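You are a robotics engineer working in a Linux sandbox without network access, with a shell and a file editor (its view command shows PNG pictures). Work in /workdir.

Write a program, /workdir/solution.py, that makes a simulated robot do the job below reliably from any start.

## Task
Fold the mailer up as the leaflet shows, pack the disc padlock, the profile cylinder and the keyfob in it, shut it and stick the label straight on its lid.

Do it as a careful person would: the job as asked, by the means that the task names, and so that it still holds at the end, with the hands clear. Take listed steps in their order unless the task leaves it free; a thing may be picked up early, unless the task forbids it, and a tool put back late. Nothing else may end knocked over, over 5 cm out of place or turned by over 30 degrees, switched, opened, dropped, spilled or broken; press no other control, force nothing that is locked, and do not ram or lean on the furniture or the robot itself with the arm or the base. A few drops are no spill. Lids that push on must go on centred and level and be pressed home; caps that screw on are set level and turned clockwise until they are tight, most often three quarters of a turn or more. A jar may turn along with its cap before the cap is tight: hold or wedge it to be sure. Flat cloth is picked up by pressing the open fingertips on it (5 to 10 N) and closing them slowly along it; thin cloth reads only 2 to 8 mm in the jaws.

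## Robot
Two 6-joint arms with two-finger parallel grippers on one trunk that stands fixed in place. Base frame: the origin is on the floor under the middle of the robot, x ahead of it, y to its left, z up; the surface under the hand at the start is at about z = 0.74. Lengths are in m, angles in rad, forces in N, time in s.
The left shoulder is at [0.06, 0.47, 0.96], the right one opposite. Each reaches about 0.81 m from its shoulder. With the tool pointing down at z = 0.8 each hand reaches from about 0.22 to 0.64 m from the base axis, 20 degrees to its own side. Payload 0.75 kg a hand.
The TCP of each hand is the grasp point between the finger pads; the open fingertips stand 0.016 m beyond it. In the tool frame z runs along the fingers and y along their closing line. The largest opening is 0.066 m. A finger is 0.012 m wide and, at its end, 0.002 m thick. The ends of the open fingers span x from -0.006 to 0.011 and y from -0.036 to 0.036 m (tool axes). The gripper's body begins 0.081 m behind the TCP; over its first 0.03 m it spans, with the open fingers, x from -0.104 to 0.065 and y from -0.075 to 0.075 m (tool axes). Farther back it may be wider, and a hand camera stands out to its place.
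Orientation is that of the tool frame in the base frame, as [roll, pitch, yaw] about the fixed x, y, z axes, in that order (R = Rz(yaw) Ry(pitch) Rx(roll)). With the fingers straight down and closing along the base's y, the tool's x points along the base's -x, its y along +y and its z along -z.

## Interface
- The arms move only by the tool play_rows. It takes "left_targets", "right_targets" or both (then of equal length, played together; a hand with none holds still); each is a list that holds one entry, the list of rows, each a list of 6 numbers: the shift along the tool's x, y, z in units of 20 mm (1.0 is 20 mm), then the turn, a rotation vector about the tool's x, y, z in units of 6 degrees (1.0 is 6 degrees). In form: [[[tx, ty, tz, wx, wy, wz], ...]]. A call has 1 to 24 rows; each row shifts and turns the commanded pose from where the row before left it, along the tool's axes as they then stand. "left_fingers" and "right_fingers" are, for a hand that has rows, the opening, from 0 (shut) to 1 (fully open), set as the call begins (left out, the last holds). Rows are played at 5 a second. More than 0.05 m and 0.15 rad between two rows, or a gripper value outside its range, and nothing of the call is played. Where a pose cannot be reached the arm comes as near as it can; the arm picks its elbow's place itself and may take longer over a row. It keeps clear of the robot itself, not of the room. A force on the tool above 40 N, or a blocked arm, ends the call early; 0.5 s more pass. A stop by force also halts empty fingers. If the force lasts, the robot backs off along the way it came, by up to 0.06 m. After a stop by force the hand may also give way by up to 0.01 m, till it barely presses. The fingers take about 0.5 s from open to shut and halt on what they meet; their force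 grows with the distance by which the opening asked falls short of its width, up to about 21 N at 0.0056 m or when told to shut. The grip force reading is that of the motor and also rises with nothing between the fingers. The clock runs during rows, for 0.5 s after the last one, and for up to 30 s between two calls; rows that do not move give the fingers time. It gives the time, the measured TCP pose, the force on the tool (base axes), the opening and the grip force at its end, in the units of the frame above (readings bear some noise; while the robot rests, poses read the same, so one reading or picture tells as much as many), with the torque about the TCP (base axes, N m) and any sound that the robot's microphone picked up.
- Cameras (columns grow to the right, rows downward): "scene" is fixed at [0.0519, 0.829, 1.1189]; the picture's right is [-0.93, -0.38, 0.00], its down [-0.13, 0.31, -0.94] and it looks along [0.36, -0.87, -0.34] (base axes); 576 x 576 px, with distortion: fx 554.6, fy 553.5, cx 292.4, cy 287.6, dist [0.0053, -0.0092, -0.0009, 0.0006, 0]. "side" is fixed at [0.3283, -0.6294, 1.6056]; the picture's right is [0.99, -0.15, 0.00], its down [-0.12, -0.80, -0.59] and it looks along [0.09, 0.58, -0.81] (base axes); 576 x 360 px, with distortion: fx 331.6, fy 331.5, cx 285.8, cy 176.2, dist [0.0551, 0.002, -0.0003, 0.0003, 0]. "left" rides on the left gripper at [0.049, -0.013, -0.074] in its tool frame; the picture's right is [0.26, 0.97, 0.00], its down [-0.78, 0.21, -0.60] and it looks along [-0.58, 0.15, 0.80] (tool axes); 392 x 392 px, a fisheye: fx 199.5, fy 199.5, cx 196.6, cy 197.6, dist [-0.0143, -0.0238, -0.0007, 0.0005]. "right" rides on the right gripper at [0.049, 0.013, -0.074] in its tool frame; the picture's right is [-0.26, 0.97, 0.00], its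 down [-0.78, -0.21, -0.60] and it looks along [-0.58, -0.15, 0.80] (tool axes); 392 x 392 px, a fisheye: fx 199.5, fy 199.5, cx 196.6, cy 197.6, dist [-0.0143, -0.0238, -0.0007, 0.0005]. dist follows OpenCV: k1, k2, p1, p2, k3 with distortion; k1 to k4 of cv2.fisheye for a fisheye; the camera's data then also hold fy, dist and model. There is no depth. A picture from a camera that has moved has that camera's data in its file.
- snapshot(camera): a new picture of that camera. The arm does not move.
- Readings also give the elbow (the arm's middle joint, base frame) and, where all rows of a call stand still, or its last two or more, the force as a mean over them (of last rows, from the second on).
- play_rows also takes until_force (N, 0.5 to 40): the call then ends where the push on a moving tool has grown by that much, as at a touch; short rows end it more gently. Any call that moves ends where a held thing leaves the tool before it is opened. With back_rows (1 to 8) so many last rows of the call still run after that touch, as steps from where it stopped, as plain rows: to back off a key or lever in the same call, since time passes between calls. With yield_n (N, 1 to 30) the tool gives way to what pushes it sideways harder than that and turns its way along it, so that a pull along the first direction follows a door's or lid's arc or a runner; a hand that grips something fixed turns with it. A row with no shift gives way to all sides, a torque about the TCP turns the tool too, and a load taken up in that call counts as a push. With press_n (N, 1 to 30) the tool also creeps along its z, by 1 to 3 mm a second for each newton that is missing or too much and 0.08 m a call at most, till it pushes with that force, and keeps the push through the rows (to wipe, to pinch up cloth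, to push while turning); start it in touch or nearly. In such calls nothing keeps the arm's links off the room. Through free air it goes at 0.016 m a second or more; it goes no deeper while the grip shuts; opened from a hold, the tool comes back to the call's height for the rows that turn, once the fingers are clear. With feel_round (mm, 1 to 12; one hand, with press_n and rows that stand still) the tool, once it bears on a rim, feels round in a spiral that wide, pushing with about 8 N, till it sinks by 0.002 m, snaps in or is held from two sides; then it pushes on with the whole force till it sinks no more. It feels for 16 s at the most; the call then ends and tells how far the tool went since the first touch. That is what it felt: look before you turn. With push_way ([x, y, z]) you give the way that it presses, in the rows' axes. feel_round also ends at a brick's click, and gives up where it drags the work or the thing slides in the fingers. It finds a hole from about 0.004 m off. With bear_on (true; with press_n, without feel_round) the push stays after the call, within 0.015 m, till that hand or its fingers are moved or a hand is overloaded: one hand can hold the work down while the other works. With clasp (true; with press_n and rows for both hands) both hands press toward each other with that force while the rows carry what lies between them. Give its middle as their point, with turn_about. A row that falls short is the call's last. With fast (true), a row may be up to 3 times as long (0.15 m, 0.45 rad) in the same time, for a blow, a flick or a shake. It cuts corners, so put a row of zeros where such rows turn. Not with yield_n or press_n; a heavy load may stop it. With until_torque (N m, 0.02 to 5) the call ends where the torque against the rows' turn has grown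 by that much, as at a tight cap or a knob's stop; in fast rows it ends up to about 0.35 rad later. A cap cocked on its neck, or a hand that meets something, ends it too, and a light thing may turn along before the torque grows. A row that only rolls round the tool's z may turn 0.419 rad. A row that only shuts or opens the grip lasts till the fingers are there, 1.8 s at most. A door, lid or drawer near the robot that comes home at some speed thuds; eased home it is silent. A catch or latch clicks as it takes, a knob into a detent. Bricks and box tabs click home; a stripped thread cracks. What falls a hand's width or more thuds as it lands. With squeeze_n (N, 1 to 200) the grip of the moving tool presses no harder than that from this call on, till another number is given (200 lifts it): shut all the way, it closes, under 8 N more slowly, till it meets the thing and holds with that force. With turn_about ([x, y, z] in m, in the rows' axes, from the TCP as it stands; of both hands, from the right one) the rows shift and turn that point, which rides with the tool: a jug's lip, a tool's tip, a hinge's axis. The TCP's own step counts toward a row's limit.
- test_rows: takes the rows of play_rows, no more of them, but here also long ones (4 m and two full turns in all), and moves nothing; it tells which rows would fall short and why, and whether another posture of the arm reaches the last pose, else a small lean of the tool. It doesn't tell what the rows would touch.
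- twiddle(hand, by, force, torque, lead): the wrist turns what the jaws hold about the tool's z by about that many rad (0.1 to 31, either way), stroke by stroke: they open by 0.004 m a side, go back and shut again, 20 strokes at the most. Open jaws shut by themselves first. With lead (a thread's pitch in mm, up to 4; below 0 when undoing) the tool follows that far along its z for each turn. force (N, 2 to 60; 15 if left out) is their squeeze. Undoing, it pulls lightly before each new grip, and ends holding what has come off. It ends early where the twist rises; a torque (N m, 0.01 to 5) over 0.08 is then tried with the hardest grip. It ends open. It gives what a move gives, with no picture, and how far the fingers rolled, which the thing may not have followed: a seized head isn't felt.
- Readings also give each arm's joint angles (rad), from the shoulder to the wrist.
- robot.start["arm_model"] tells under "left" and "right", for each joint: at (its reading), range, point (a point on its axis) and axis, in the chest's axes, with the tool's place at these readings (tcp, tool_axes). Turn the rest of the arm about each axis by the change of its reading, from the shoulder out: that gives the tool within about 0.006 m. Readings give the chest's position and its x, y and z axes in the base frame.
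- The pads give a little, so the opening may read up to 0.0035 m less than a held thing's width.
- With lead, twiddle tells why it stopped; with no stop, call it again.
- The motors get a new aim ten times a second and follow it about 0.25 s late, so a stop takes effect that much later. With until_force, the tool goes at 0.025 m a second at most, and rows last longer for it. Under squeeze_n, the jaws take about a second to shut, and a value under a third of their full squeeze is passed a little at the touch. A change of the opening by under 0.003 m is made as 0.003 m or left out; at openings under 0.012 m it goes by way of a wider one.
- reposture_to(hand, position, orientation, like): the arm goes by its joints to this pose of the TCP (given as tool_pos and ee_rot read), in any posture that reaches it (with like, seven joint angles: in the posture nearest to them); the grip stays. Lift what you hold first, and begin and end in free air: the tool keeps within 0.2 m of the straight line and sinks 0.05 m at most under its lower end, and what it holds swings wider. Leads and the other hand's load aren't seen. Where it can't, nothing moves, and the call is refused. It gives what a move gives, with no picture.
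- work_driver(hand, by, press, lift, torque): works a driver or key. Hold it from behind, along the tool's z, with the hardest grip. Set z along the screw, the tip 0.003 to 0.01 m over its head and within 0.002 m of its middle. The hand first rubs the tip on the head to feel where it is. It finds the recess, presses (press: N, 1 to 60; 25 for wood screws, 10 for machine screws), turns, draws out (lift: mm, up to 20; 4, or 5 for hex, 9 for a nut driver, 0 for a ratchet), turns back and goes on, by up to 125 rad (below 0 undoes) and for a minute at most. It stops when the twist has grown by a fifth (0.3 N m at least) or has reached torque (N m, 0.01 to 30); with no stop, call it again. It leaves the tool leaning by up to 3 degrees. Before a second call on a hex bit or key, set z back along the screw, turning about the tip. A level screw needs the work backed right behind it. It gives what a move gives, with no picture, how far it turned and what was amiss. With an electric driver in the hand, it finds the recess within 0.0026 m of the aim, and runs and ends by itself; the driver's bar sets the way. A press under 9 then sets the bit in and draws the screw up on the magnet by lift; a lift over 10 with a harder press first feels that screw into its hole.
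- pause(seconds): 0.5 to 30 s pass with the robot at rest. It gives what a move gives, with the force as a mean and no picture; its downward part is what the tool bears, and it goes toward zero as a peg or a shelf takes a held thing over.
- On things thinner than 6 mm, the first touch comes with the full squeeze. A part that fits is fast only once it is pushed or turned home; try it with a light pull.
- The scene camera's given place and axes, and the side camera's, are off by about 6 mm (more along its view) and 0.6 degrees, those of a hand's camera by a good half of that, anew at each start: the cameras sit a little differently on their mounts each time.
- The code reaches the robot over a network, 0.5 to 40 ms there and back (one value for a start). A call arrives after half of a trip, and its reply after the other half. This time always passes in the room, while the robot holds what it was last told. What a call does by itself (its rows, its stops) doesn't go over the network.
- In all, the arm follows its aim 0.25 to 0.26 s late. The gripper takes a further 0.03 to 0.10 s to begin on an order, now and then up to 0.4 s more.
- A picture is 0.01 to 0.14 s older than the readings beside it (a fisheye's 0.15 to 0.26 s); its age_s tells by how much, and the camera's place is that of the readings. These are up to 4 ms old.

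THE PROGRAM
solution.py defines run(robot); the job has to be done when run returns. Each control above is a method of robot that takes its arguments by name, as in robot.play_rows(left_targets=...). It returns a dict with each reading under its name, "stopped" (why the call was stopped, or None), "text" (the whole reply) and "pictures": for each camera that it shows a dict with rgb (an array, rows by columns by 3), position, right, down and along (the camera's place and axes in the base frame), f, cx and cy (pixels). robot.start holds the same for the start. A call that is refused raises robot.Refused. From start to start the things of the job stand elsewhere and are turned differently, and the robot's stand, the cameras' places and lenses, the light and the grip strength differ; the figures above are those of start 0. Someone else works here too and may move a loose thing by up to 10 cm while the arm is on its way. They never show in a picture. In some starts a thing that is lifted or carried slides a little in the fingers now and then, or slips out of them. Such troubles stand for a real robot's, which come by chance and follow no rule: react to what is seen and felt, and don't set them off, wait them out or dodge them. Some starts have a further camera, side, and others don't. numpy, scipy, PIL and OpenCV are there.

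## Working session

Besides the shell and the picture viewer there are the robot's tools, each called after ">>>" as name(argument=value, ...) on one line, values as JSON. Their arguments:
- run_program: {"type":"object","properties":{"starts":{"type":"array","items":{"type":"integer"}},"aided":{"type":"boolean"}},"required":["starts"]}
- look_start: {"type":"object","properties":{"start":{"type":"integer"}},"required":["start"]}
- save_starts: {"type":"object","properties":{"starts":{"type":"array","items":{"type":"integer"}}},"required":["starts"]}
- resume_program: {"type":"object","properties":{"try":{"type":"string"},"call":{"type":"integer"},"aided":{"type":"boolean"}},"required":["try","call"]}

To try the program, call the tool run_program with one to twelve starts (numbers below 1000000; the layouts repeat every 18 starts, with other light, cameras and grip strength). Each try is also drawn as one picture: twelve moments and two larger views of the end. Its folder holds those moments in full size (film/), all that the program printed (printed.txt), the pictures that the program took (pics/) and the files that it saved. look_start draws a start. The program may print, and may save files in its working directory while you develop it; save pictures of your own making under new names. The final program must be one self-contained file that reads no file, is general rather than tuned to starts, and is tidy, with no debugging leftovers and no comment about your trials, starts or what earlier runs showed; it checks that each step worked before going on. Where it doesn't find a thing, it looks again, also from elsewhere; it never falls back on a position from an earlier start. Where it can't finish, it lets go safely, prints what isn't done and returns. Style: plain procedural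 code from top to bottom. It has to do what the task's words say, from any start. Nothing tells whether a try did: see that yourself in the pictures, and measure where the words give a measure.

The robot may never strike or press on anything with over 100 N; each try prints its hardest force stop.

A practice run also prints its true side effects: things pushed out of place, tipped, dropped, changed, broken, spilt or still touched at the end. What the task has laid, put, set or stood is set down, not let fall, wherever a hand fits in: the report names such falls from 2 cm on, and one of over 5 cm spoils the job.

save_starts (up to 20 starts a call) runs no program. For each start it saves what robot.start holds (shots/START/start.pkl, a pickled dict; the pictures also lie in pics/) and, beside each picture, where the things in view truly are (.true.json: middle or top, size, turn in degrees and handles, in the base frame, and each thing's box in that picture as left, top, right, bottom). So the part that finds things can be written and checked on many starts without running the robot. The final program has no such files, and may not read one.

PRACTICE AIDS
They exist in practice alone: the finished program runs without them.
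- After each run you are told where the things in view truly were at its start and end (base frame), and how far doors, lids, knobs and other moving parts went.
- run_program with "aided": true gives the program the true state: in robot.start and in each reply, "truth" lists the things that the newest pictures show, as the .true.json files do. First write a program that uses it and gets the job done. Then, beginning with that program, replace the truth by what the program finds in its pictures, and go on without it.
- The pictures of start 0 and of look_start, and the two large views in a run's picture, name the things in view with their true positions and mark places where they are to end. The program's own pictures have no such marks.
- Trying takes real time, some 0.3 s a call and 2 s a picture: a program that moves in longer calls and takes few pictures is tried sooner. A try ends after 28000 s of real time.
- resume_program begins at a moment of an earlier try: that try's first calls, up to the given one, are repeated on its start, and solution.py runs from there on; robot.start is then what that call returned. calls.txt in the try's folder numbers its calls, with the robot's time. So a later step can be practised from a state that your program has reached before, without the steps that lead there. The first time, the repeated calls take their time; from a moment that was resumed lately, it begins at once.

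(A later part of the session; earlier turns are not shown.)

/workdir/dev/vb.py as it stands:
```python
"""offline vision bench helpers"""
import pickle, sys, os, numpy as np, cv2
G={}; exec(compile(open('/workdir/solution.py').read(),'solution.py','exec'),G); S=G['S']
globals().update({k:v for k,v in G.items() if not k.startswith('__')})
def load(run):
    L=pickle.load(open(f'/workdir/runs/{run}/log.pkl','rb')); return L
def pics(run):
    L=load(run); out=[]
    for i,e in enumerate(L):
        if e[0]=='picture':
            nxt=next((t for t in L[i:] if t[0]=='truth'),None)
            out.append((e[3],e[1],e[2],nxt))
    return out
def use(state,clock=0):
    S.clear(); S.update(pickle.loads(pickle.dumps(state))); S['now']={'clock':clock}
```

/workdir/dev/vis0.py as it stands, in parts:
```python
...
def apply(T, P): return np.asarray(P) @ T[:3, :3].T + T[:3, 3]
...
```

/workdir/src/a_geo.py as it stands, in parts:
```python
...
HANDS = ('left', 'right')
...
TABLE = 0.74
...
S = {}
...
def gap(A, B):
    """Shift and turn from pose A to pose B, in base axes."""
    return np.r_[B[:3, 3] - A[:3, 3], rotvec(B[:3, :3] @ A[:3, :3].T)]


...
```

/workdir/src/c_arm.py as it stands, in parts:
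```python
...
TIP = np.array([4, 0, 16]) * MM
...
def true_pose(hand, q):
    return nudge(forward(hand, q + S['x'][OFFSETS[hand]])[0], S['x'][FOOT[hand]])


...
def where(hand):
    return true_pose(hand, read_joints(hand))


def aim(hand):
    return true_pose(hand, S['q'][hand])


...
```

```bash
cd /workdir/src; cat d_see.py
```

```text
# ---------------------------------------------------------------- the hand cameras

def block(*layers):
    """Corners of a convex part from layers (z, x from, x to, y from, y to) in mm."""
    return np.array([(x, y, z) for z, x0, x1, y0, y1 in layers for x in (x0, x1) for y in (y0, y1)]) * MM


FINGER = [block((16, -1.5, 9.5, 0, 1), (-36, -20, 20, 5, 23)),
          block((-36, -20, 20, 5, 23), (-44, -24, 27.5, 6, 27), (-56, -28, 28.5, 7, 27), (-70, -24, 22, 7, 27))]
FINGER_EDGES = [((9.1, 0.37, 16), (15.6, 14.13, -16), -1, 16), ((6.6, 0, 16), (1.55, 0, 16), 1, 4),
                ((-2.6, 0.4, 11.5), (-21.25, 5.57, -40), 1, 16)]
PALM = [block((-66, -25, 35, -72, 72), (-95, -35, 38, -72, 72)), block((-88, -98, -62, -22, 22), (-130, -106, -66, -22, 22)),
        block((-110, -70, 0, -15, 15), (-130, -70, 0, -15, 15)), block((-68, 38, 60, -27, 27), (-92, 35, 65, -27, 27)),
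        block((-95, -24, 24, -24, 24), (-230, -24, 24, -24, 24))]


def finger_parts(opening):
    return [(part + [0, opening / 2, 0]) * [1, s, 1] for part in FINGER for s in (1, -1)]


def camera_pose(picture):
    return pose(picture['position'], nearest_rotation(np.stack([picture[k] for k in ('right', 'down', 'along')], 1)))


def pixels(picture, camera, points):
    Q = apply(inv(camera), points)
    radius, k = np.hypot(Q[..., 0], Q[..., 1]) + 1e-12, picture['dist']
    t = np.minimum(np.arctan2(radius, Q[..., 2]), 1.5)
    scale = t * (1 + k[0] * t ** 2 + k[1] * t ** 4 + k[2] * t ** 6 + k[3] * t ** 8) / radius
    return Q[..., :2] * scale[..., None] * [picture['f'], picture['fy']] + [picture['cx'], picture['cy']]


def sample(image, uv):
    flat = uv.reshape(1, -1, 2).astype(np.float32)
    parts = [cv2.remap(image, flat[:, i:i + 30000], None, cv2.INTER_LINEAR)[0] for i in range(0, flat.shape[1], 30000)]
    return np.concatenate(parts).reshape(uv.shape[:-1] + image.shape[2:])


def picture_of(hand):
    picture = dict(S['robot'].snapshot(camera=hand)['pictures'][hand])
    picture.update(hand=hand, q=read_joints(hand), opening=width(hand),
                   other=(read_joints(OTHER[hand]), width(OTHER[hand])))
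    S['mount'].setdefault(hand, inv(reading(hand)) @ camera_pose(picture))
    trace('picture', picture) #dbg
    return picture


def camera_of(picture):
    return true_pose(picture['hand'], picture['q']) @ S['mount'][picture['hand']]


def clear_view(picture):
    """Mask of the pixels that neither hand hides."""
    hand, mask = picture['hand'], np.zeros(picture['rgb'].shape[:2], np.uint8)
    cv2.circle(mask, (int(picture['cx']), int(picture['cy'])), 205, 1, -1)
    mask[352:] = 0
    other = inv(true_pose(hand, picture['q'])) @ true_pose(OTHER[hand], picture['other'][0])
    parts = finger_parts(picture['opening']) + [apply(other, part) for part in finger_parts(picture['other'][1]) + PALM]
    t = np.linspace(0, 1, 5)[:, None, None, None]
    for part in parts:
        uv = pixels(picture, S['mount'][hand], (part[:, None] * t + part[None] * (1 - t)).reshape(-1, 3))
        if (np.linalg.norm(uv - [picture['cx'], picture['cy']], axis=1) < 215).any():
            cv2.fillConvexPoly(mask, cv2.convexHull(uv.astype(np.int32)), 0)
    return cv2.erode(mask, np.ones((7, 7), np.uint8), borderValue=0)


def warmth_and_shade(picture):
    """Two images, each relative to the light nearby: red over blue, which is high on card, and brightness."""
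    image = cv2.GaussianBlur(picture['rgb'].astype(np.float32), (0, 0), 0.7)
    light = cv2.GaussianBlur(image.mean(2), (0, 0), 12) + 20
    return 150 * (image[..., 0] - 0.85 * image[..., 2]) / light, 150 * image.mean(2) / light


def find_edges(image, mask, uv, normals, reach, either_way=False):
    """How far along its normal each point has the image's best fall, and how strong that is."""
    steps = np.arange(-reach - 1.5, reach + 1.6, 0.5)
    line = uv[:, None] + steps[:, None] * normals[:, None]
    values = sample(image, line)
    fall, steps = (values[:, :-4] - values[:, 4:]) * sample(mask, line)[:, 2:-2], steps[2:-2]
    fall = abs(fall) if either_way else fall
    k = (fall * np.exp(-0.5 * (steps / reach) ** 2))[:, 1:-1].argmax(1) + 1
    before, best, after = (fall[np.arange(len(k)), k + i] for i in (-1, 0, 1))
    offsets = steps[k] + np.clip(0.25 * (after - before) / np.maximum(2 * best - before - after, 1e-3), -0.5, 0.5)
    return offsets, np.where(abs(offsets) < reach, best, 0)


def across(picture, camera, points, tangents):
    """Pixels of points on edges, the edges' normals there, and how a point's motion moves it along that normal."""
    uv = pixels(picture, camera, points)
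    slopes = np.stack([pixels(picture, camera, points + step * 1e-5) - uv for step in np.eye(3)], -1) / 1e-5
    along = np.einsum('nij,nj->ni', slopes, tangents)
    normals = unit(np.c_[along[:, 1], -along[:, 0]])
    return uv, normals, np.einsum('ni,nij->nj', normals, slopes)


def robust_step(J, offsets, prior, away, noise):
    """Least squares step that shrugs off stray edges; 'away' is how far the estimate already lies from the prior's mean."""
    step = np.zeros(J.shape[1])
    for scale in (4, 2, 1, 1):
        weights = 1 / (1 + ((offsets - J @ step) / (noise * scale)) ** 2) / (2 * noise) ** 2
        normal = (J.T * weights) @ J
        covariance = np.linalg.solve(np.eye(len(step)) + prior @ normal, prior)
        step = covariance @ (J.T @ (weights * (offsets + J @ away))) - away
    return step, covariance


def fit_mount(hand, pictures):
    """Find how the camera sits on the hand from the outline of its own fingers against the card."""
    given, shift = S['mount'][hand], np.zeros(6)
    for reach in (20, 12, 8, 5, 3, 2):
        camera, rows, offsets = nudge(given, shift), [], []
        for picture in pictures:
            image = cv2.GaussianBlur(-picture['rgb'][..., 0].astype(np.float32), (0, 0), 0.7)
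            for s in (1, -1):
                for a, b, sign, count in FINGER_EDGES:
                    a, b = ((np.array(p) * MM + [0, picture['opening'] / 2, 0]) * [1, s, 1] for p in (a, b))
                    points = np.linspace(a, b, count + 1)[1:]
                    uv, normals, slopes = across(picture, camera, points, np.tile(-s * sign * (b - a), (count, 1)))
                    found, strength = find_edges(image, np.ones(image.shape, np.uint8), uv, normals, reach)
                    rows.append(-np.c_[slopes, np.cross(points - camera[:3, 3], slopes)][strength > 35])
                    offsets.append(found[strength > 35])
        prior = np.diag([0.004] * 3 + [0.004] * 3) ** 2
        shift += robust_step(np.concatenate(rows), np.concatenate(offsets), prior, shift, max(0.25, reach / 8))[0]
    S['mount'][hand] = nudge(given, shift)


def make_rim():
    """Points along the panels' outlines and the slots: panel, place, outward normal, and whether it is a slot."""
    rim = []
    for i, name in enumerate(NAMES):
        outline = PANELS[name][3]
        for a, b in zip(outline, np.roll(outline, -1, 0)):
            count, along = max(1, int(np.linalg.norm(b - a) / 0.004)), unit(b - a)
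            rim += [np.r_[i, a + (b - a) * (k + 0.5) / count, along[1], -along[0], 0] for k in range(count)]
    for slot in SLOTS:
        for s in (1, -1):
            rim += [np.r_[0, slot + [x * MM, s * 0.0024], 0, -s, 1] for x in (-9, -4.5, 0, 4.5, 9)]
            rim += [np.r_[0, slot + [s * 0.0128, 0], -s, 0, 1]] * 2
    return np.array(rim)


RIM = make_rim()
WIDE = (25, 13, 8, 5, 3, 2)


def card_along(frames, eye, points, own):
    """How far from the eye, as a share of the way to each point, the first panel other than the point's own lies."""
    nearest = np.full(len(points), np.inf)
    for i, name in enumerate(NAMES):
        back = inv(frames[name])
        start, ends = apply(back, eye), apply(back, points)
        for face in (-CARD / 2, CARD / 2):
            share = (start[2] - face) / (start[2] - ends[:, 2] + 1e-12)
            hit = (share > 0) & (own != i) & inside(PANELS[name][3], start + share[:, None] * (ends - start))
            nearest[hit] = np.minimum(nearest[hit], share[hit])
    return nearest


def visible_edges(eye):
    """The mailer's edges as seen from the eye: panel, point, direction (card on its one side), and whether card lies behind."""
    frames, own, slot = panel_frames(), RIM[:, 0].astype(int), RIM[:, 5] > 0
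    T = np.array([frames[name] for name in NAMES])[own]
    points = T[:, :3, 3] + np.einsum('nij,nj->ni', T[:, :3, :2], RIM[:, 1:3])
    outward = np.einsum('nij,nj->ni', T[:, :3, :2], RIM[:, 3:5])
    near_face = T[:, :3, 2] * np.sign(((eye - points) * T[:, :3, 2]).sum(1))[:, None]
    far_edge = (((points - eye) * outward).sum(1) > 0) | slot
    tangents = np.cross(outward, near_face)
    points = points + near_face * np.where(far_edge, CARD / 2, -CARD / 2)[:, None]
    distance = np.linalg.norm(points - eye, axis=1)
    beside = unit(np.cross(eye - points, tangents))
    hidden = card_along(frames, eye, points, own) < 1 - 0.005 / distance
    behind = (np.minimum(*(card_along(frames, eye, points + beside * k, own) for k in (0.0012, 0.004))) - 1) * distance
    keep = ~hidden & (slot | (behind > 0.012))
    return own[keep], points[keep], tangents[keep], (np.isfinite(behind) & ~slot)[keep]


def fit_mailer(picture, reaches):
    """Correct the arm's, the mailer's and the folds' estimates by one picture; gives the share of the edges that fit."""
    hand, count = picture['hand'], len(S['x'])
    (warmth, shade), mask = warmth_and_shade(picture), clear_view(picture)
    start, wobble = S['x'].copy(), np.zeros(6)
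    prior = np.diag(np.r_[np.zeros(count), [0.0008] * 3, [0.003] * 3] ** 2)
    prior[:count, :count] = S['P']
    for reach in reaches:
        camera, frames = nudge(camera_of(picture), wobble), panel_frames()
        own, points, tangents, on_card = visible_edges(camera[:3, 3])
        uv, normals, slopes = across(picture, camera, points, tangents)
        offsets, strength = np.where(on_card, find_edges(shade, mask, uv, normals, reach, True), find_edges(warmth, mask, uv, normals, reach))
        seen = sample(mask, uv) > 0
        J = np.zeros((len(points), count + 6))
        J[:, count:] = -np.c_[slopes, np.cross(points - camera[:3, 3], slopes)]
        T, joint_motion, _ = forward(hand, picture['q'] + S['x'][OFFSETS[hand]])
        J[:, OFFSETS[hand]] = -np.c_[slopes, np.cross(points - T[:3, 3], slopes)] @ joint_motion
        J[:, FOOT[hand]] = -slopes
        J[:, PLACE] = np.c_[slopes[:, :2], np.cross(points - box()[:3, 3], slopes)[:, 2]]
        for i, name in enumerate(NAMES):
            while name != 'base':
                parent, point, axis, _ = PANELS[name]
                arms = points[own == i] - apply(frames[name], point)
                J[own == i, FOLD[name]] = np.cross(arms, slopes[own == i]) @ frames[name][:3, :3] @ axis
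                name = parent
        good = seen & (strength > np.where(on_card, 5, 9))
        step, covariance = robust_step(J[good], offsets[good], prior, np.r_[S['x'] - start, wobble], max(0.4, reach / 6))
        S['x'] += step[:count]
        wobble += step[count:]
    S['P'] = (covariance + covariance.T)[:count, :count] / 2
    fits = good & (abs(offsets - J @ step) < 1.2)
    trace('fit', picture, uv, seen, fits, on_card, mask, wobble) #dbg
    picture['fits'] = {name: fits[seen & (abs(J[:, FOLD[name]]) > 5)] for name in NAMES}
    return fits[seen & ~on_card].mean() if (seen & ~on_card).any() else 0.0


def square(half, step):
    ticks = np.arange(-round(half / step), round(half / step) + 1) * step
    return np.stack(np.meshgrid(ticks, ticks, indexing='ij'), -1)


def from_above(picture, points, z):
    """The picture's colours at these points of a level plane, and whether they are in sight."""
    uv = pixels(picture, camera_of(picture), np.dstack([points, np.full(points.shape[:2], z)]))
    return sample(picture['rgb'].astype(np.float32), uv), sample(clear_view(picture), uv) > 0


def covered(picture, outlines):
    """Mask, at half the picture's size, of what these flat outlines cover."""
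    camera, mask = camera_of(picture), np.zeros(np.array(picture['rgb'].shape[:2]) // 2, np.uint8)
    for outline in outlines:
        rim = np.linspace(outline, np.roll(outline, -1, 0), 8, endpoint=False, axis=1).reshape(-1, 3)
        cv2.fillPoly(mask, [np.int32((pixels(picture, camera, rim) - 0.5) * 8)], 1, shift=4)
    return mask


def silhouette(picture):
    return covered(picture, [PANELS[name][3] @ T[:3, :2].T + T[:3, 3] for name, T in panel_frames().items()])


def card_votes(picture):
    """For each pixel over the table: 1 where card is seen, -1 where something else is, 0 where it is out of sight."""
    logs = cv2.resize(np.log(picture['rgb'] + np.float32(10)), None, fx=0.5, fy=0.5, interpolation=cv2.INTER_AREA)
    warmth = logs[..., 0] - logs[..., 2]
    seen = covered(picture, [np.array([(0.05, -0.6, TABLE), (0.75, -0.6, TABLE), (0.75, 0.6, TABLE), (0.05, 0.6, TABLE)])])
    seen &= clear_view(picture)[::2, ::2]
    return np.where(warmth > np.percentile(warmth[seen > 0], 12) + 0.23, 1, -1) * seen


def search_mailer(pictures, turns):
    """Move the mailer's estimate to where its silhouette matches best, setting out from each of these turns."""
    votes, start, found = [card_votes(picture) for picture in pictures], S['x'][PLACE].copy(), []

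    def rated(place):
        S['x'][PLACE] = place
        return (sum((seen * silhouette(picture)).sum() for seen, picture in zip(votes, pictures)), *place)

    for degrees in turns:
        best = rated(start + [0, 0, np.radians(degrees)])
        for step in (0.032, 0.016, 0.008, 0.004):
            moves = np.r_[np.eye(3), -np.eye(3)] * [step, step, step * 5]
            while (better := max(rated(best[1:] + move) for move in moves))[0] > best[0]:
                best = better
        found.append(best)
    believe(PLACE, max(found)[1:], [0.02, 0.02, 0.08])


def still_picture(hand, T):
    go({hand: T}, {hand: OPENING}, rest=2)
    return picture_of(hand)


def fit_best(picture, reaches, least=0.5, name='base', choices=()):
    """Fit the mailer to the picture, trying these other folds where the panel isn't found; forget it where too little fits."""
    before, results = (S['x'], S['P']), []
    for changed in ({}, *choices):
        S['x'], S['P'] = (part.copy() for part in before)
        for panel, degrees in changed.items():
            expect(panel, degrees, 10)
        share = fit_mailer(picture, WIDE if changed else reaches)
        fits = picture['fits'][name]
        trace('share', picture['hand'], share, changed, fits) #dbg
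        results.append((share + (fits.sum() + 2) / (len(fits) + 12), share, picture['fits'], S['x'], S['P']))
        if not changed and share >= 0.75 and fits.sum() >= 0.5 * len(fits):
            break
    _, share, picture['fits'], *after = max(results, key=lambda result: result[0])
    S['x'], S['P'] = after if share >= least else before
    return share >= least


def look(hand, x, y, z, name='base', choices=(), far=False):
    """Measure the mailer from beside it; where it isn't as it was left, search for it, and from higher up."""
    for index in FOLD.values():
        if S['P'][index, index] > 0:
            S['P'][index, index] += np.radians(3) ** 2
    may_have_slid(0.006)
    for attempt in range(3):
        T = placed(facing(hand, 90, -5, 0), spot(hand, x, y + 25 * attempt, z + 60 * attempt))
        travel(hand, T)
        picture = still_picture(hand, T)
        if attempt:
            search_mailer([picture], (-20, 0, 20))
        if fit_best(picture, WIDE if far or attempt else WIDE[1:], 0.65 - 0.1 * attempt, name, choices):
            return picture
    raise RuntimeError('the mailer is not seen in the shape it should have')


def calibrate():
    """Find the flat blank, and by its outline how the cameras sit and how far the arms' readings are off."""
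    for height, y in ((0.99, 0.17), (1.05, 0.22)):
        for hand in sorted(HANDS, key=lambda hand: SIDE[hand] * reading(hand)[1, 3]):
            repose(hand, posture(hand, pose([0.33, SIDE[hand] * y, height], DOWN)))
        S['x'][PLACE] = 0.3, 0, 0
        search_mailer([picture_of(hand) for hand in HANDS], range(-45, 46, 15))
        go({hand: pose([0.36, s * 0.3, 0.95], DOWN) for hand, s in SIDE.items()})
        if all([calibrate_arm(hand) for hand in HANDS]):
            return True
    return False


def calibrate_arm(hand):
    middle, s, pictures = box()[:3, 3], SIDE[hand], []
    middle[1] = s * max(s * middle[1], -0.07)
    for x, y, z, heading, out, opening in ((80, 50, 190, 0, 10, 66), (100, 100, 150, 90, 0, 66), (60, 130, 80, 90, 30, 33), (60, 160, 80, 0, 35, 66)):
        T = pose(middle + np.array([x, s * y, z]) * MM, box()[:3, :3].T @ facing(hand, heading, 0, out))
        go({hand: T}, {hand: opening * MM}, rest=2)
        pictures.append(picture_of(hand))
    go({hand: [nudge(T, UP * 0.05), pose([0.38, s * 0.25, 0.92], DOWN)]})
    fit_mount(hand, pictures)
    return sum(fit_best(picture, WIDE[1:] if k > 1 else (30, *WIDE)) for k, picture in enumerate(pictures)) >= 3


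def begin(robot):
    spread = np.r_[np.radians([1, 0.4, 0.4, 3, 2, 2.5]), 0.008, 0.004, 0.001]
    S.update(robot=robot, now=robot.start, q={}, commanded={}, way={}, force={}, mount={}, items={}, clicks=0,
             x=np.zeros(21 + len(NAMES)), P=np.diag(np.r_[spread, spread, np.zeros(3 + len(NAMES))] ** 2))
    S['arm'] = {hand: learn_arm(robot.start['arm_model'][hand]) for hand in HANDS}
    for hand in HANDS:
        take_over(hand)
```

```bash
cd /workdir/dev; cat fz.py; cat lg2.py; ls /workdir; ls /workdir/runs 2>/dev/null | tail -30
```

```text
"""fz.py GLOB : per run, the largest force readings of each hand and the z error of the estimated foot"""
from vb import *
import glob
for d in sorted(glob.glob('/workdir/runs/%s*'%sys.argv[1])):
    L=load(os.path.basename(d)); M=[e[1] for e in L if e[0]=='move']
    out=[]
    for h in HANDS:
        f=np.array([np.linalg.norm(m[h+'_ft_force']) for m in M]); t=np.array([m['clock'] for m in M])
        k=np.argsort(-f)[:3]
        out.append('%s p99 %.0f top %s'%(h[0],np.percentile(f,99),' '.join('%.0f@%d'%(f[i],t[i]) for i in k)))
    P=[e for e in L if e[0]=='picture']; x=P[min(len(P)-1,20)][2]['x']
    print(os.path.basename(d),*out, np.round(np.degrees(x[:6]),1), np.round(x[6:9]*1000,1))
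"""lg2.py RUN t0 t1 : the hands' places in the mailer's frame, with the state of the first picture after t1 (or before t0)"""
from vb import *
import glob
G['note']=lambda *a:print(*a)
run=os.path.basename(sorted(glob.glob(f'/workdir/runs/{sys.argv[1]}*'),key=len)[0]); t0,t1=map(float,sys.argv[2:4]); L=load(run)
P=[e for e in L if e[0]=='picture']; use(next((e for e in P if e[3]>t0+0.5),P[-1])[2]); last={}
for e in L:
    if e[0]=='move' and t0<=e[1]['clock']<=t1:
        S['now']=e[1]; S['q']=e[2]
        for h in HANDS:
            v=np.r_[e[2][h],width(h)/10]
            if h not in last or abs(last[h]-v).max()>1e-4: show(h,'STOP' if e[1]['stopped'] else '')
            last[h]=v
dev
pics
runs
shots
solution.py
src
start0
v
090_start42
091_start30
092_start30
093_start30
094_start30
095_start43
095_start44
095_start45
095_start46
095_start47
095_start48
095_start49
095_start50
095_start51
095_start52
095_start53
095_start55
096_start48
097_start54
097_start56
097_start57
097_start58
097_start59
097_start60
097_start61
097_start63
097_start65
097_start66
097_start69
097_start70
```

```bash
cd /workdir/src; cat z_dbg.py fake.py mk.sh rs.sh final.sh
```

```text
import pickle
np.set_printoptions(precision=4, suppress=True, linewidth=200)
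LOG = []
def state(): return {k: pickle.loads(pickle.dumps(v)) for k, v in S.items() if k not in ('robot', 'now')}
WORST = {}
def cloud(parts):
    t = np.linspace(0, 1, 5)[:, None, None, None]
    return np.concatenate([np.unique((p[:, None] * t + p[None] * (1 - t)).reshape(-1, 3).round(4), axis=0) for p in parts])
def panel_distance(name, frame, points):
    p = apply(inv(frame), points); p = p[abs(p[:, 2]) < 0.03]
    if not len(p): return 0.03
    o = PANELS[name][3]; e = np.roll(o, -1, 0) - o; d = p[:, None, :2] - o
    t = np.clip((d * e).sum(2) / (e * e).sum(1), 0, 1)
    d = np.where(inside(o, p[:, :2]), 0, np.linalg.norm(d - t[..., None] * e, axis=2).min(1))
    return np.hypot(d, p[:, 2]).min() - 0.0015
def clearances(hand, T, opening=None):
    from scipy.spatial import cKDTree
    if 'palm' not in CACHE: CACHE['palm'] = cloud(PALM)
    def fingers(w):
        k = round(w, 3)
        if k not in CACHE: CACHE[k] = cloud(finger_parts(w))
        return CACHE[k]
    f = fingers(width(hand) if opening is None else opening)
    palm = apply(T, CACHE['palm']); allp = np.r_[palm, apply(T, f)]
    key = ('tree', S['q'][OTHER[hand]].tobytes())
    if key not in CACHE: CACHE[key] = cKDTree(apply(aim(OTHER[hand]), np.r_[CACHE['palm'], fingers(width(OTHER[hand]))]))
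    out = {'table': palm[:, 2].min() - TABLE, 'slab': np.maximum(allp[:, 0] - 0.18, allp[:, 2] - 0.833).min(),
           'other': CACHE[key].query(allp[::3], distance_upper_bound=0.05)[0].min() - 0.008,
           'feeder': feeder_distance(allp)}
    tips = np.r_[palm, apply(T, f[f[:, 2] < -0.012])]
    frames = _panel_frames()
    for name in NAMES:
        n = name
        while n and n not in MOVING: n = PANELS[n][0]
        if n or abs(frames[name][2, 2]) > 0.99 and frames[name][2, 3] < TABLE + 0.01: continue
        out[name] = panel_distance(name, frames[name], tips)
    return out
def feeder_distance(p):
    p = apply(inv(CACHE['feeder']), p)
    a = np.maximum(abs(p - [0.026, 0, -0.04]) - [0.056, 0.052, 0.04], -1); b = np.maximum(abs(p - [0, 0, 0]) - [0.057, 0.038, 0.001], -1)
    d = lambda a: (np.linalg.norm(np.maximum(a, 0), axis=1) + np.minimum(a.max(1), 0)).min()
    return min(d(a), d(b))
CACHE = {}
MOVING = set()
_panel_frames, _expect = panel_frames, expect
def panel_frames(changed={}):
    MOVING.update(changed); return _panel_frames(changed)
def expect(name, degrees, spread):
    MOVING.discard(name); _expect(name, degrees, spread)
def warn(*a):
    key = (a[0], a[1], S['now']['clock'] // 20)
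    if key not in CACHE and CACHE.get('n', 0) < 40: print('  ', S['now']['clock'], *a); CACHE['n'] = CACHE.get('n', 0) + 1
    CACHE[key] = 1
def trace(what, *a):
    if what == 'reach':
        hand, T, q, miss = a
        lim = S['arm'][hand]['range']
        at = np.round(apply(inv(box()) @ T, TIP) * 1000)
        if miss > 0.002: warn('UNREACHABLE', hand, at, round(miss, 4), np.round(q, 2))
        elif (np.minimum(q - lim[:, 0], lim[:, 1] - q) < 0.07).any() or abs(q - S['q'][hand]).max() > 0.45: warn('NEAR LIMIT/JUMP', hand, at, np.round(q, 2), np.round(q - S['q'][hand], 2))
        elif q[2] < 0.3: warn('STRETCHED', hand, at, np.round(q, 2))
        elif abs(q[4]) < 0.15: warn('SINGULAR', hand, at, np.round(q, 2))
        for k, v in (clearances(hand, T) if 'FAKE' in globals() else {}).items():
            if v < WORST.get((hand, k), (9,))[0]: WORST[hand, k] = (v, np.round(apply(inv(box()) @ T, TIP) * 1000))
    elif what == 'repose' and 'FAKE' in globals():
        hand, q = a
        for t in np.linspace(0, 1, 16):
            T = true_pose(hand, S['q'][hand] + t * (q - S['q'][hand]))
            for k, v in clearances(hand, T).items():
                if v < 0.014: warn('REPOSE ' + k, hand, round(v * 1000), np.round(apply(inv(box()) @ T, TIP) * 1000))
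    elif what == 'played':
        for (hand, k), (v, at) in WORST.items():
            if v < (0.02 if k == "table" else 0.012 if k == "feeder" else 0.008): warn('CLOSE ' + k, hand, round(v * 1000), at)
        WORST.clear()
        r = S['now']
        extra = [l for l in r['text'].split('\n') if l and not l.startswith(('clock', 'left_', 'right_', 'chest', 'left joints', 'right joints', 'stops so far', 'stopped in'))]
        extra = [l for l in extra if 'click' not in l]
        if extra or r['stopped']: (print if 'FAKE' in globals() or 'LOUD' in globals() else note)('   !', r['clock'], r['stopped'], extra)
        LOG.append(('move', {k: v for k, v in r.items() if k not in ('pictures', 'truth')}, {h: S['q'][h].copy() for h in HANDS}))
    elif what == 'picture':
        LOG.append(('picture', a[0], state(), S['now']['clock']))
    elif what == 'fit':
        picture, uv, seen, fits, on_card, mask, wobble = a
        im = cv2.resize(picture['rgb'][:, :, ::-1], None, fx=2, fy=2)
        im[cv2.resize(mask, None, fx=2, fy=2) == 0] //= 2
        for u, f, c in zip(uv[seen], fits[seen], on_card[seen]): cv2.circle(im, (int(u[0] * 2 + 1), int(u[1] * 2 + 1)), 1, ((255, 200, 0) if c else (0, 255, 0)) if f else ((255, 0, 255) if c else (0, 0, 255)), -1)
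        S['nfit'] = S.get('nfit', 0) + 1
        cv2.imwrite('fit%03d.jpg' % S['nfit'], im); S['wobble'] = wobble
    elif what == 'share':
        note('share', a[0], round(float(a[1]), 2), 'fit%03d' % S.get('nfit', 0), np.round(S['x'][PLACE], 3), brief(a[2]), '%d/%d' % (sum(a[3]), len(a[3])))
        if a[1] < 0.65 and not a[2]: print('  poor', S['now']['clock'], a[0], round(float(a[1]), 2), 'fit%03d' % S.get('nfit', 0))
    elif what == 'folds':
        k = int(np.argmax(a[1])); note('folds', a[0][k], a[1][k])
        if a[1][k] > 15: print('  other folds', S['now']['clock'], a[0][k], a[1][k])
    elif what == 'survey': note('survey', {k: np.round(v, 3) for k, v in a[0].items()})
    elif what == 'pick': note('pick', a[0], round(float(a[1]), 2), np.round(a[2], 3), np.round(S['items'][a[0]], 3), a[3])
    elif what == 'packed': note('packed', a[0], round(float(a[1]), 2), np.round(apply(inv(box()), [*S['items'][a[0]][:2], TABLE]) * 1000))
    elif what == 'label': note('label', np.round(a[0][:3] * 1000, 1), np.round(np.degrees(a[0][3:]), 1), round(float(a[1]), 2))
NOTES = []
def note(*a):
    NOTES.append('%5d ' % S['now']['clock'] + ' '.join(map(str, a)))
    if 'FAKE' not in globals(): open('notes.txt', 'w').write('\n'.join(NOTES) + '\n')
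    if 'LOUD' in globals(): print(NOTES[-1])
def check(name, fits=[0]):
    note('est', name, '%d/%d' % (sum(fits), len(fits)), brief({n: angle(n) for n in NAMES})); tell('   ', ('scene', 'left', 'right'))
def tell_label(tag):
    if 'truth' not in S['robot'].start or 'FAKE' in globals(): return
    t = {x['name']: x for cam in ('scene', 'left') for x in S['robot'].snapshot(camera=cam).get('truth', [])}
    if 'label' in t and 'mailer' in t:
        B, x = pose(t['mailer']['centre'], rot('z', t['mailer']['yaw'] + 90)), t['label']
        note(tag, 'label', (apply(inv(B), x['centre']) * 1000).round(), x['yaw'] - t['mailer']['yaw'], x['foot_top_z'])
def summary():
    note('end'); print('time', S['now']['clock'], 'retries', [m for m in RETRY])
RETRY = []
def restore():
    if 'CK' not in globals():
        S['robot'] = Counted(S['robot']); return 0
    resume(S['robot']); return int(FIRST)
def dump(): pickle.dump(LOG, open('log.pkl', 'wb'))
def short(n): return n[7:].replace('front wall', 'front').replace('back wall', 'back').replace('tuck flap', 'tuck').replace('lid wing', 'wing')
def brief(A): return ' '.join('%s=%d' % (n if ' ' not in n else ''.join(w[0] for w in n.split()).upper(), round(A[n])) for n in NAMES if n in A and abs(A[n]) > 1.5)
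def tell(tag='', cams=('scene', 'left', 'right')):
    t = {}
    if 'truth' not in S['robot'].start: return
    for cam in cams:
        r = S['robot'].snapshot(camera=cam); t.update({x['name']: x for x in r.get('truth', [])})
    m = t.get('mailer', {}); S['truth'] = t
    A = {short(n): v['now'] for n, v in t.items() if 'moves' in v and short(n) in FOLD}
    if 'centre' in m:
        B = pose(m['centre'], rot('z', m['yaw'] + 90))
        def slope(end, sg):
            for n, v in t.items():
                if n.endswith(end) and 'axis' in v:
                    a = B[:3, :3].T @ v['axis'] * (1 if 'left' in n else -1) * sg
                    return np.degrees(np.arctan2(a[2], sg * a[0]))
        for wall, end, sg in (('back', 'back ear', 1), ('front', 'front ear', -1), ('lid', 'lid wing', 1)):
            if wall not in A and slope(end, sg) is not None and (wall != 'lid' or 'back' in A):
                A[wall] = slope(end, sg) - (A['back'] if wall == 'lid' else 0)
    LOG.append(('truth', A, m, S['now']['clock']))
    off = '' if not m else '(%d %d %d tilt %d)' % (*np.round((np.array(m['centre'][:2]) - S['x'][PLACE][:2]) * 1000), round(m['yaw'] + 90 - np.degrees(S['x'][PLACE][2])), m['tilt'])
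    note('TRUE', tag, off, brief(A))
    return A
def true_place(things):
    t = {x['name']: x for x in things}; c = np.array(t['mailer']['centre'])
    return c[0], c[1], np.radians(t['mailer']['yaw'] + 90)
def show(hand, tag=''):
    D = gap(aim(hand), where(hand)); r = S['now']
    note(tag, hand[0], '%d: %.0f %.0f %.1f err %.1f %.1f %.1f F %d %d %d w %.1f' % (r['clock'], *apply(inv(box()) @ where(hand), TIP) * 1000, *D[:3] * 1000, *r[hand + '_ft_force'], width(hand) * 1000))




class Counted:
    def __init__(self, robot, n=0): self.robot, self.n, self.start, self.Refused = robot, n, robot.start, robot.Refused
    def __getattr__(self, name):
        def call(**a):
            r = getattr(self.robot, name)(**a); self.n += 1; return r
        return call
def mark(tag):
    note('== step', tag, STEPS[int(tag)][0] if tag.isdigit() else '')
    if 'FAKE' in globals(): return print('== step', tag)
    pickle.dump((S['robot'].n, state()), open('ck_%s.pkl' % tag, 'wb')); dump()
def resume(robot):
    MOVING.clear()
    import base64
    n, s = pickle.loads(base64.b64decode(CK)); S.update(s); S.setdefault('clicks', 0); S['robot'] = Counted(robot, 0); S['now'] = dict(robot.start); S['robot'].n = n
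    if 'FAKE' in globals(): robot.out(); S['now'] = robot.out()


"""Offline dry run: perfect arms, no vision.  usage: fake.py START"""
import sys, pickle, numpy as np
from scipy.spatial.transform import Rotation
sys.path.insert(0,'/workdir/dev'); import util
G={}; exec(compile(open('/workdir/solution.py').read(),'solution.py','exec'),G); S=G['S']
k=int(sys.argv[1]); start=pickle.load(open(f'/workdir/shots/{k}/start.pkl','rb')); th=util.truth(k); start['truth']=list(th.values())
class R:
    class Refused(Exception): pass
    def __init__(s): s.start=start; s.now=dict(start); s.now['clock']=0; s.calls=0; s.sq=200
    def out(s):
        s.calls+=1
        for h in G['HANDS']:
            q=S['q'][h]; T=G['forward'](h,q)[0]
            s.now[h+'_tool_pos']=T[:3,3]; s.now[h+'_ee_rot']=Rotation.from_matrix(T[:3,:3]).as_euler('xyz'); s.now[h+'_joint angles']=np.insert(q,2,0)
        s.now.update(stopped=None,text='click click' if s.sq==18 else ''); return dict(s.now)
    def play_rows(s,**a):
        s.sq=a.get('squeeze_n',s.sq)
        for h in G['HANDS']:
            if h+'_fingers' in a: s.now[h+'_gripper_width']=max(0.002,a[h+'_fingers']*0.066)
            tip=G['apply'](G['inv'](G['box']())@G['aim'](h),G['TIP'])*1000
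            if a.get(h+'_fingers')==0 and abs(abs(tip[1])-100)<5 and tip[2]<30 and abs(tip[0]+28)<5: s.now[h+'_gripper_width']=0.009
            for n,(w,*_) in G['ITEMS'].items():
                if h=='left' and a.get('left_fingers')==0 and n in S.get('items',{}) and S['items'][n] and np.linalg.norm(G['apply'](G['aim'](h),G['TIP'])-[*S['items'][n][:2],0.745])<0.015: s.now['left_gripper_width']=w
        s.now['clock']=round(s.now['clock']+0.5+0.2*len(a.get('left_targets',a.get('right_targets'))[0]),1); return s.out()
    def reposture_to(s,hand,position,orientation,like):
        T=G['pose'](position,Rotation.from_euler('xyz',orientation).as_matrix())
        S['q'][hand]=G['inverse'](hand,T,np.delete(like,2))[0]; return s.out()
    def pause(s,seconds): s.now['clock']+=seconds; return s.out()
    def snapshot(s,camera): return dict(s.now,truth=start["truth"])
G['FAKE']=True
G['picture_of']=lambda hand:{'hand':hand,'fits':dict.fromkeys(G['NAMES'],np.ones(9))}
G['fit_mount']=lambda *a:None
G['fit_mailer']=lambda *a,**k:1.0
G['search_mailer']=lambda *a:S['x'].__setitem__(G['PLACE'],G['true_place'](start['truth']))
G['search_folds']=G['dump']=G['tell']=G['show']=G['check']=lambda *a,**k:None
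L=G['CACHE']['feeder']=G['pose'](th['label']['centre'],G['rot']('z',th['label']['yaw']+90))
G['white_patches']=lambda *a:[L]
G['fit_label']=lambda p,T,*a:(T,1)
def find(n,p,centre,half):
    if half<0.1: return (1,*centre,0)
    return (1,*(S['items'].get(n) or (*th[n]['centre'][:2],np.radians(th[n]['yaw']+90*(n[0]=='d')))))
G['find_item']=find
if sys.argv[2:]: G['LAST']=int(sys.argv[2])
r=R(); G['run'](r); print('calls',r.calls,'time',r.now['clock'])
#!/bin/bash
cd /workdir/src; cat a_geo.py b_model.py c_arm.py d_see.py z_dbg.py e_act.py f_fold.py g_items.py h_shut.py i_label.py j_main.py "$@" > ../solution.py
#!/bin/bash
# rs.sh RUN TAG [xN.py] : build a program that resumes from a checkpoint
cd /workdir/src; d=$(ls -d ../runs/$1*|head -1); ./mk.sh $3
echo "CK = '$(base64 -w0 $d/ck_$2.pkl)'; FIRST = '$2'" >> ../solution.py
python3 -c "import pickle;print('try','$(basename $d)','call',pickle.load(open('$d/ck_$2.pkl','rb'))[0])"
#!/bin/bash
# builds the program without the debugging lines
cd /workdir/src; cat a_geo.py b_model.py c_arm.py d_see.py e_act.py f_fold.py g_items.py h_shut.py i_label.py j_main.py | grep -v '#dbg' > ${1:-../solution.py}
```

```bash
cd /workdir/src; ./mk.sh; cd ../dev; grep "== step\|!" ../runs/097_start63/notes.txt | cut -c1-220 | head -40; python3 fz.py 09[57]
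```

```text
    0 == step 0 finding the blank
   36 == step 1 clearing room to fold
  129 == step 2 squaring the blank up
  158 == step 3 raising the back wall
  295 == step 4 sliding the blank forward
  327 == step 5 folding the left back ear
  385 == step 6 folding the right back ear
  405    ! 405.0 stopped (left hand): the force on the tool passed its limit at 42 N (the readings are from after the stop); the commanded pose is now the measured one ['stopped (left hand): the force on the tool passed 
  458    ! 458.1 stopped in row 9 (left hand): the force on the tool passed its limit at 44 N (the readings are from after the stop); the commanded pose is now the measured one []
  559 == step 7 raising the front wall
  581    ! 581.0 stopped in row 6 (left hand): the force on the tool passed its limit at 42 N (the readings are from after the stop); the commanded pose is now the measured one []
  675 == step 8 folding the left front ear
  727 == step 9 folding the right front ear
  778 == step 10 lifting the left side
  838 == step 11 rolling the left side in
  900    ! 900.4 stopped in row 3 (left hand): the held thing left the tool; the commanded pose is now the measured one []
095_start43 l p99 27 top 29@387 29@385 28@386 r p99 26 top 29@337 29@338 29@339 [ 0.1  0.2  0.3 -1.9  1.  -2.1] [ 0.9 -0.7  0.3]
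095_start44 l p99 30 top 31@388 31@387 30@390 r p99 24 top 25@220 25@265 25@663 [ 0.4  0.1  0.3 -4.7  1.1 -1.3] [-0.6 -0.9 -0. ]
095_start45 l p99 34 top 35@422 35@401 35@412 r p99 25 top 28@346 28@347 27@345 [-0.3 -0.2 -0.1  1.9  0.2 -1.4] [-0.2  3.2 -0.4]
095_start46 l p99 28 top 30@367 30@378 30@376 r p99 26 top 28@203 28@211 28@716 [ 0.1  0.   0.2 -0.6  1.3  0.8] [ 6.  -2.4 -0.1]
095_start47 l p99 34 top 37@398 36@402 36@397 r p99 23 top 26@231 26@986 25@238 [ 0.3 -0.2  0.2 -0.3 -1.4 -0.9] [ 0.9 -1.3 -0. ]
095_start48 l p99 31 top 32@399 32@397 32@396 r p99 25 top 30@232 28@240 27@271 [-0.1 -0.3  0.4  1.4 -1.6 -1.2] [1.8 1.  0.2]
095_start49 l p99 30 top 32@439 32@461 31@448 r p99 26 top 31@311 31@319 30@313 [ 0.  -0.1  0.1 -0.7  1.3 -3. ] [ 1.   0.8 -0.2]
095_start50 l p99 30 top 32@369 31@378 31@371 r p99 23 top 27@960 26@203 25@210 [-0.1 -0.1  0.2  1.1  0.9  0.6] [0.6 1.4 0.1]
095_start51 l p99 31 top 32@443 32@444 31@453 r p99 23 top 26@277 25@282 25@284 [-0.7 -0.2  0.1  2.6  1.6 -2. ] [ 4.   2.5 -0.3]
095_start52 l p99 34 top 36@391 36@389 36@390 r p99 23 top 25@489 25@995 24@315 [-1.  -0.5  0.1  5.2 -0.3  1.3] [-0.   5.6 -0.5]
095_start53 l p99 29 top 30@373 30@375 30@372 r p99 25 top 29@463 27@312 26@311 [ 1.6  0.2 -0.1 -4.8 -1.9  6.7] [-4.6 -2.3 -0.7]
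095_start55 l p99 22 top 32@787 30@773 23@377 r p99 26 top 34@210 30@215 29@217 [ 0.6  0.2  0.2 -2.6  2.9 -0.2] [ 4.  -1.2 -0. ]
097_start54 l p99 26 top 27@424 27@413 27@409 r p99 22 top 24@756 23@755 23@1011 [-0.1  0.   0.1 -0.7  1.2  1.2] [-0.1  0.5 -0.4]
097_start56 l p99 31 top 32@391 32@402 32@415 r p99 25 top 30@226 29@231 29@233 [-0.3 -0.1 -0.1  1.2 -0.4  2. ] [ 2.6  0.5 -0.7]
097_start57 l p99 31 top 32@435 32@451 31@434 r p99 25 top 29@264 29@270 29@271 [ 0.2 -0.1 -0.   0.2 -0.9  2.1] [ 1.4  1.  -0.6]
097_start58 l p99 27 top 29@357 29@360 28@382 r p99 24 top 26@190 25@197 25@234 [-0.1  0.1 -0.  -0.1 -1.7  0.3] [-2.   1.6 -0.2]
097_start59 l p99 32 top 33@397 33@376 33@393 r p99 25 top 26@474 26@481 26@317 [-0.3 -0.2  0.2  0.3 -0.2 -2.8] [-0.   2.5  0.2]
097_start60 l p99 28 top 29@405 29@423 29@407 r p99 25 top 27@238 26@765 26@245 [-0.2 -0.1  0.3 -0.   0.6  0.9] [2.3 0.8 0. ]
097_start61 l p99 24 top 26@213 25@504 24@518 r p99 24 top 29@328 27@336 27@595 [ 0.1  0.2  0.3 -1.8  1.1 -2.5] [ 0.7 -0.4  0.6]
097_start63 l p99 34 top 40@402 40@403 39@396 r p99 25 top 27@867 27@341 26@864 [-0.4 -0.2 -0.1  2.   0.2 -1.5] [ 0.2  2.6 -0.8]
097_start65 l p99 32 top 34@398 33@404 33@405 r p99 24 top 27@1016 26@230 26@275 [ 0.3 -0.1  0.3 -0.4 -1.3 -0.7] [ 0.9 -1.3 -0. ]
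097_start66 l p99 34 top 36@411 36@410 35@417 r p99 24 top 25@354 25@241 25@359 [ 0.  -0.3  0.4  1.4 -1.7 -1.2] [1.6 1.4 0.2]
097_start69 l p99 33 top 35@402 34@403 34@409 r p99 27 top 28@234 28@345 28@239 [-0.7 -0.2  0.2  2.6  1.6 -2. ] [4.1 2.  0.2]
097_start70 l p99 34 top 36@435 36@434 35@442 r p99 24 top 28@266 26@273 26@271 [-1.1 -0.4  0.1  5.3 -0.3  1.1] [-0.4  5.5 -0.4]
```

```bash
cd /workdir/dev; python3 lg2.py 097_start63 385 410 | cut -c1-120; echo; python3 lg2.py 097_start61 375 400 | cut -c1-120; grep "== step [67]" ../runs/097_start61/notes.txt
```

```text
 l 385: -30 200 107.7 err -1.6 0.6 -2.2 F 4 -2 -1 w 65.8
 r 385: -26 -199 108.6 err -0.0 -0.5 -1.3 F 5 6 -3 w 66.0
 l 387: -30 198 322.3 err 2.8 -1.6 112.5 F 0 0 -6 w 65.8
 l 389: -19 211 380.6 err 10.0 25.3 57.1 F 8 -1 4 w 65.8
 l 390: -20 212 291.1 err -1.7 0.7 -89.6 F 1 0 4 w 65.8
 l 391: -18 212 195.4 err 1.9 0.1 -95.7 F 1 0 4 w 65.8
 l 392: -15 213 98.1 err 2.4 1.1 -97.3 F 2 0 3 w 65.8
 l 393: -17 165 13.4 err -1.7 -0.7 -1.3 F -5 1 4 w 49.7
 l 395: -15 165 7.3 err 0.3 -1.2 0.6 F -10 6 36 w 49.7
 r 398: -25 -199 328.1 err 2.5 0.9 125.8 F -9 -11 -7 w 66.0
 r 402: 87 -188 408.2 err 109.3 -3.5 76.5 F 11 5 1 w 66.0
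 r 403: 85 -190 301.1 err -2.4 -2.1 -107.0 F 12 6 0 w 66.0
STOP r 405: 85 -190 230.1 err 0.1 -0.6 -71.1 F 1 1 -5 w 66.0
 r 405: 84 -189 305.1 err -0.2 1.3 75.3 F 1 1 -4 w 66.0
 r 407: 81 -189 416.1 err -3.2 0.1 110.8 F -9 -4 -4 w 66.0
 r 407: 85 -189 411.5 err 3.7 0.4 -4.6 F 11 4 6 w 66.0
 r 409: 85 -190 301.7 err -0.0 -1.9 -109.8 F 11 5 0 w 66.0
 r 409: 85 -193 210.8 err -0.7 -2.7 -91.0 F 0 0 2 w 66.0

 l 377: 89 196 134.6 err -0.9 0.8 0.1 F 4 0 -6 w 40.0
 r 377: -15 -209 101.1 err 0.1 -0.0 0.9 F 5 4 -4 w 50.0
 l 379: 91 196 321.0 err -0.1 0.1 95.6 F 0 1 -6 w 40.0
 l 380: 97 196 419.8 err 5.5 0.6 99.0 F 0 0 -5 w 40.0
 l 381: 104 196 520.6 err 7.1 -0.2 101.0 F 0 -1 -4 w 40.0
 l 384: -24 201 328.3 err -123.4 -20.2 -174.2 F -4 3 -4 w 40.0
 l 385: -24 200 221.3 err -0.3 -0.7 -107.0 F 0 0 3 w 40.0
 l 386: -25 200 109.9 err -1.5 -0.5 -111.4 F 0 -1 3 w 40.0
 l 388: -25 200 109.5 err -0.1 0.2 -0.5 F 5 -5 -3 w 65.9
 r 390: -21 -208 278.2 err -0.2 1.9 94.8 F 0 1 -4 w 50.0
 r 391: -21 -206 371.5 err 0.3 2.1 93.3 F 0 0 -5 w 50.0
 r 392: -28 -200 331.2 err -6.5 16.9 -39.2 F -5 -7 -4 w 50.0
 r 393: -26 -199 222.6 err 1.7 1.1 -108.6 F 1 1 3 w 50.0
 r 395: -24 -200 109.1 err 1.6 -0.4 -113.5 F 0 1 2 w 50.0
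 r 396: -25 -199 108.4 err -0.0 -0.9 -1.6 F 4 5 -4 w 65.9
 r 398: -28 -198 322.3 err 1.6 3.3 113.6 F 1 1 -3 w 65.9
  484 == step 6 folding the right back ear
  540 == step 7 raising the front wall
```

```bash
cd /workdir/dev; cat > hd.py <<'E'
"""hd.py GLOB : readings at each push of a holding hand"""
from vb import *
import glob
for d in sorted(glob.glob('/workdir/runs/%s*'%sys.argv[1])):
    L=load(os.path.basename(d)); P=[e for e in L if e[0]=='picture']; M=[e for e in L if e[0]=='move']; out=[]
    for a,b,c in zip(M,M[1:],M[2:]):
        for h in HANDS:
            if abs(b[1][h+'_gripper_width']-0.05)<0.002 or b[1][h+'_gripper_width']<0.001:
                use(next((e for e in P[::-1] if e[3]<b[1]['clock']),P[0])[2])
                z=[apply(true_pose(h,e[2][h]),TIP)[2]-TABLE for e in (a,b)]
                if 0.008<z[0]<0.016 and z[1]<0.0065 and z[0]-z[1]>0.006:
                    S['now']=b[1]; S['q']=b[2]; err=gap(aim(h),where(h))[2]
                    out.append('%s%d:%.0f>%.0f(%.1f)'%(h[0],b[1]['clock'],a[1][h+'_ft_force'][2],b[1][h+'_ft_force'][2],err*1000))
    print(os.path.basename(d)[9:],*out)
E
python3 hd.py 09[57]
```

```text
43 r163:4>18(-0.1) r203:3>15(-1.5) r438:4>16(-1.0)
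44 r162:3>17(0.1) r201:5>15(-0.6) r434:4>14(-0.6)
45 r175:4>20(-0.7) r215:4>15(-0.7) r455:4>16(-0.5)
46 r145:4>18(-0.5) r184:4>17(0.4) r420:3>19(0.7)
47 r172:3>17(-0.8) r211:4>18(0.5) r449:2>18(0.6)
48 r175:3>17(-0.2) r214:4>17(-1.1) r450:3>17(-0.7)
49 r254:4>20(-0.5) r493:4>18(-0.0)
50 r144:3>20(-1.5) r184:4>19(0.4) r203:5>25(-1.1) r422:3>15(-0.0)
51 r219:4>18(-0.7) r258:5>18(-0.5) r496:3>17(-0.3)
52 r166:4>18(-0.8) r205:4>19(0.5) r443:3>17(0.6)
53 r144:4>17(-0.3) r183:5>14(-0.5) r419:3>16(-0.0)
55 r151:4>21(0.1) r191:5>17(0.5) r429:3>16(0.4)
54 r175:3>19(-0.5) r215:4>19(-0.1) r457:4>14(-0.3)
56 r167:3>17(0.2) r206:2>17(0.1) r447:3>17(0.1)
57 r205:4>20(-0.7) r245:4>19(0.4) r490:3>16(0.5)
58 r130:4>18(-0.2) r170:5>17(-0.5) r414:4>15(0.3)
59 r149:4>20(0.6) r188:4>15(-0.7) r429:3>16(-0.5)
60 r179:4>19(0.3) r219:3>18(0.7) r460:3>19(0.5)
61 r269:3>20(0.5) r309:3>17(-0.9) r551:4>16(-0.5)
63 r169:3>16(-0.6) r208:4>16(-0.4) r569:3>16(-0.4)
65 r171:4>16(-1.1) r211:4>17(-0.0) r451:3>18(0.1)
66 r182:4>17(-0.6) r222:4>18(-1.0) r465:4>16(-0.3)
69 r176:4>18(-0.6) r215:5>21(-0.6) r456:3>16(-0.3)
70 r207:3>19(-0.5) r246:3>19(0.2) r489:3>19(0.5)
```

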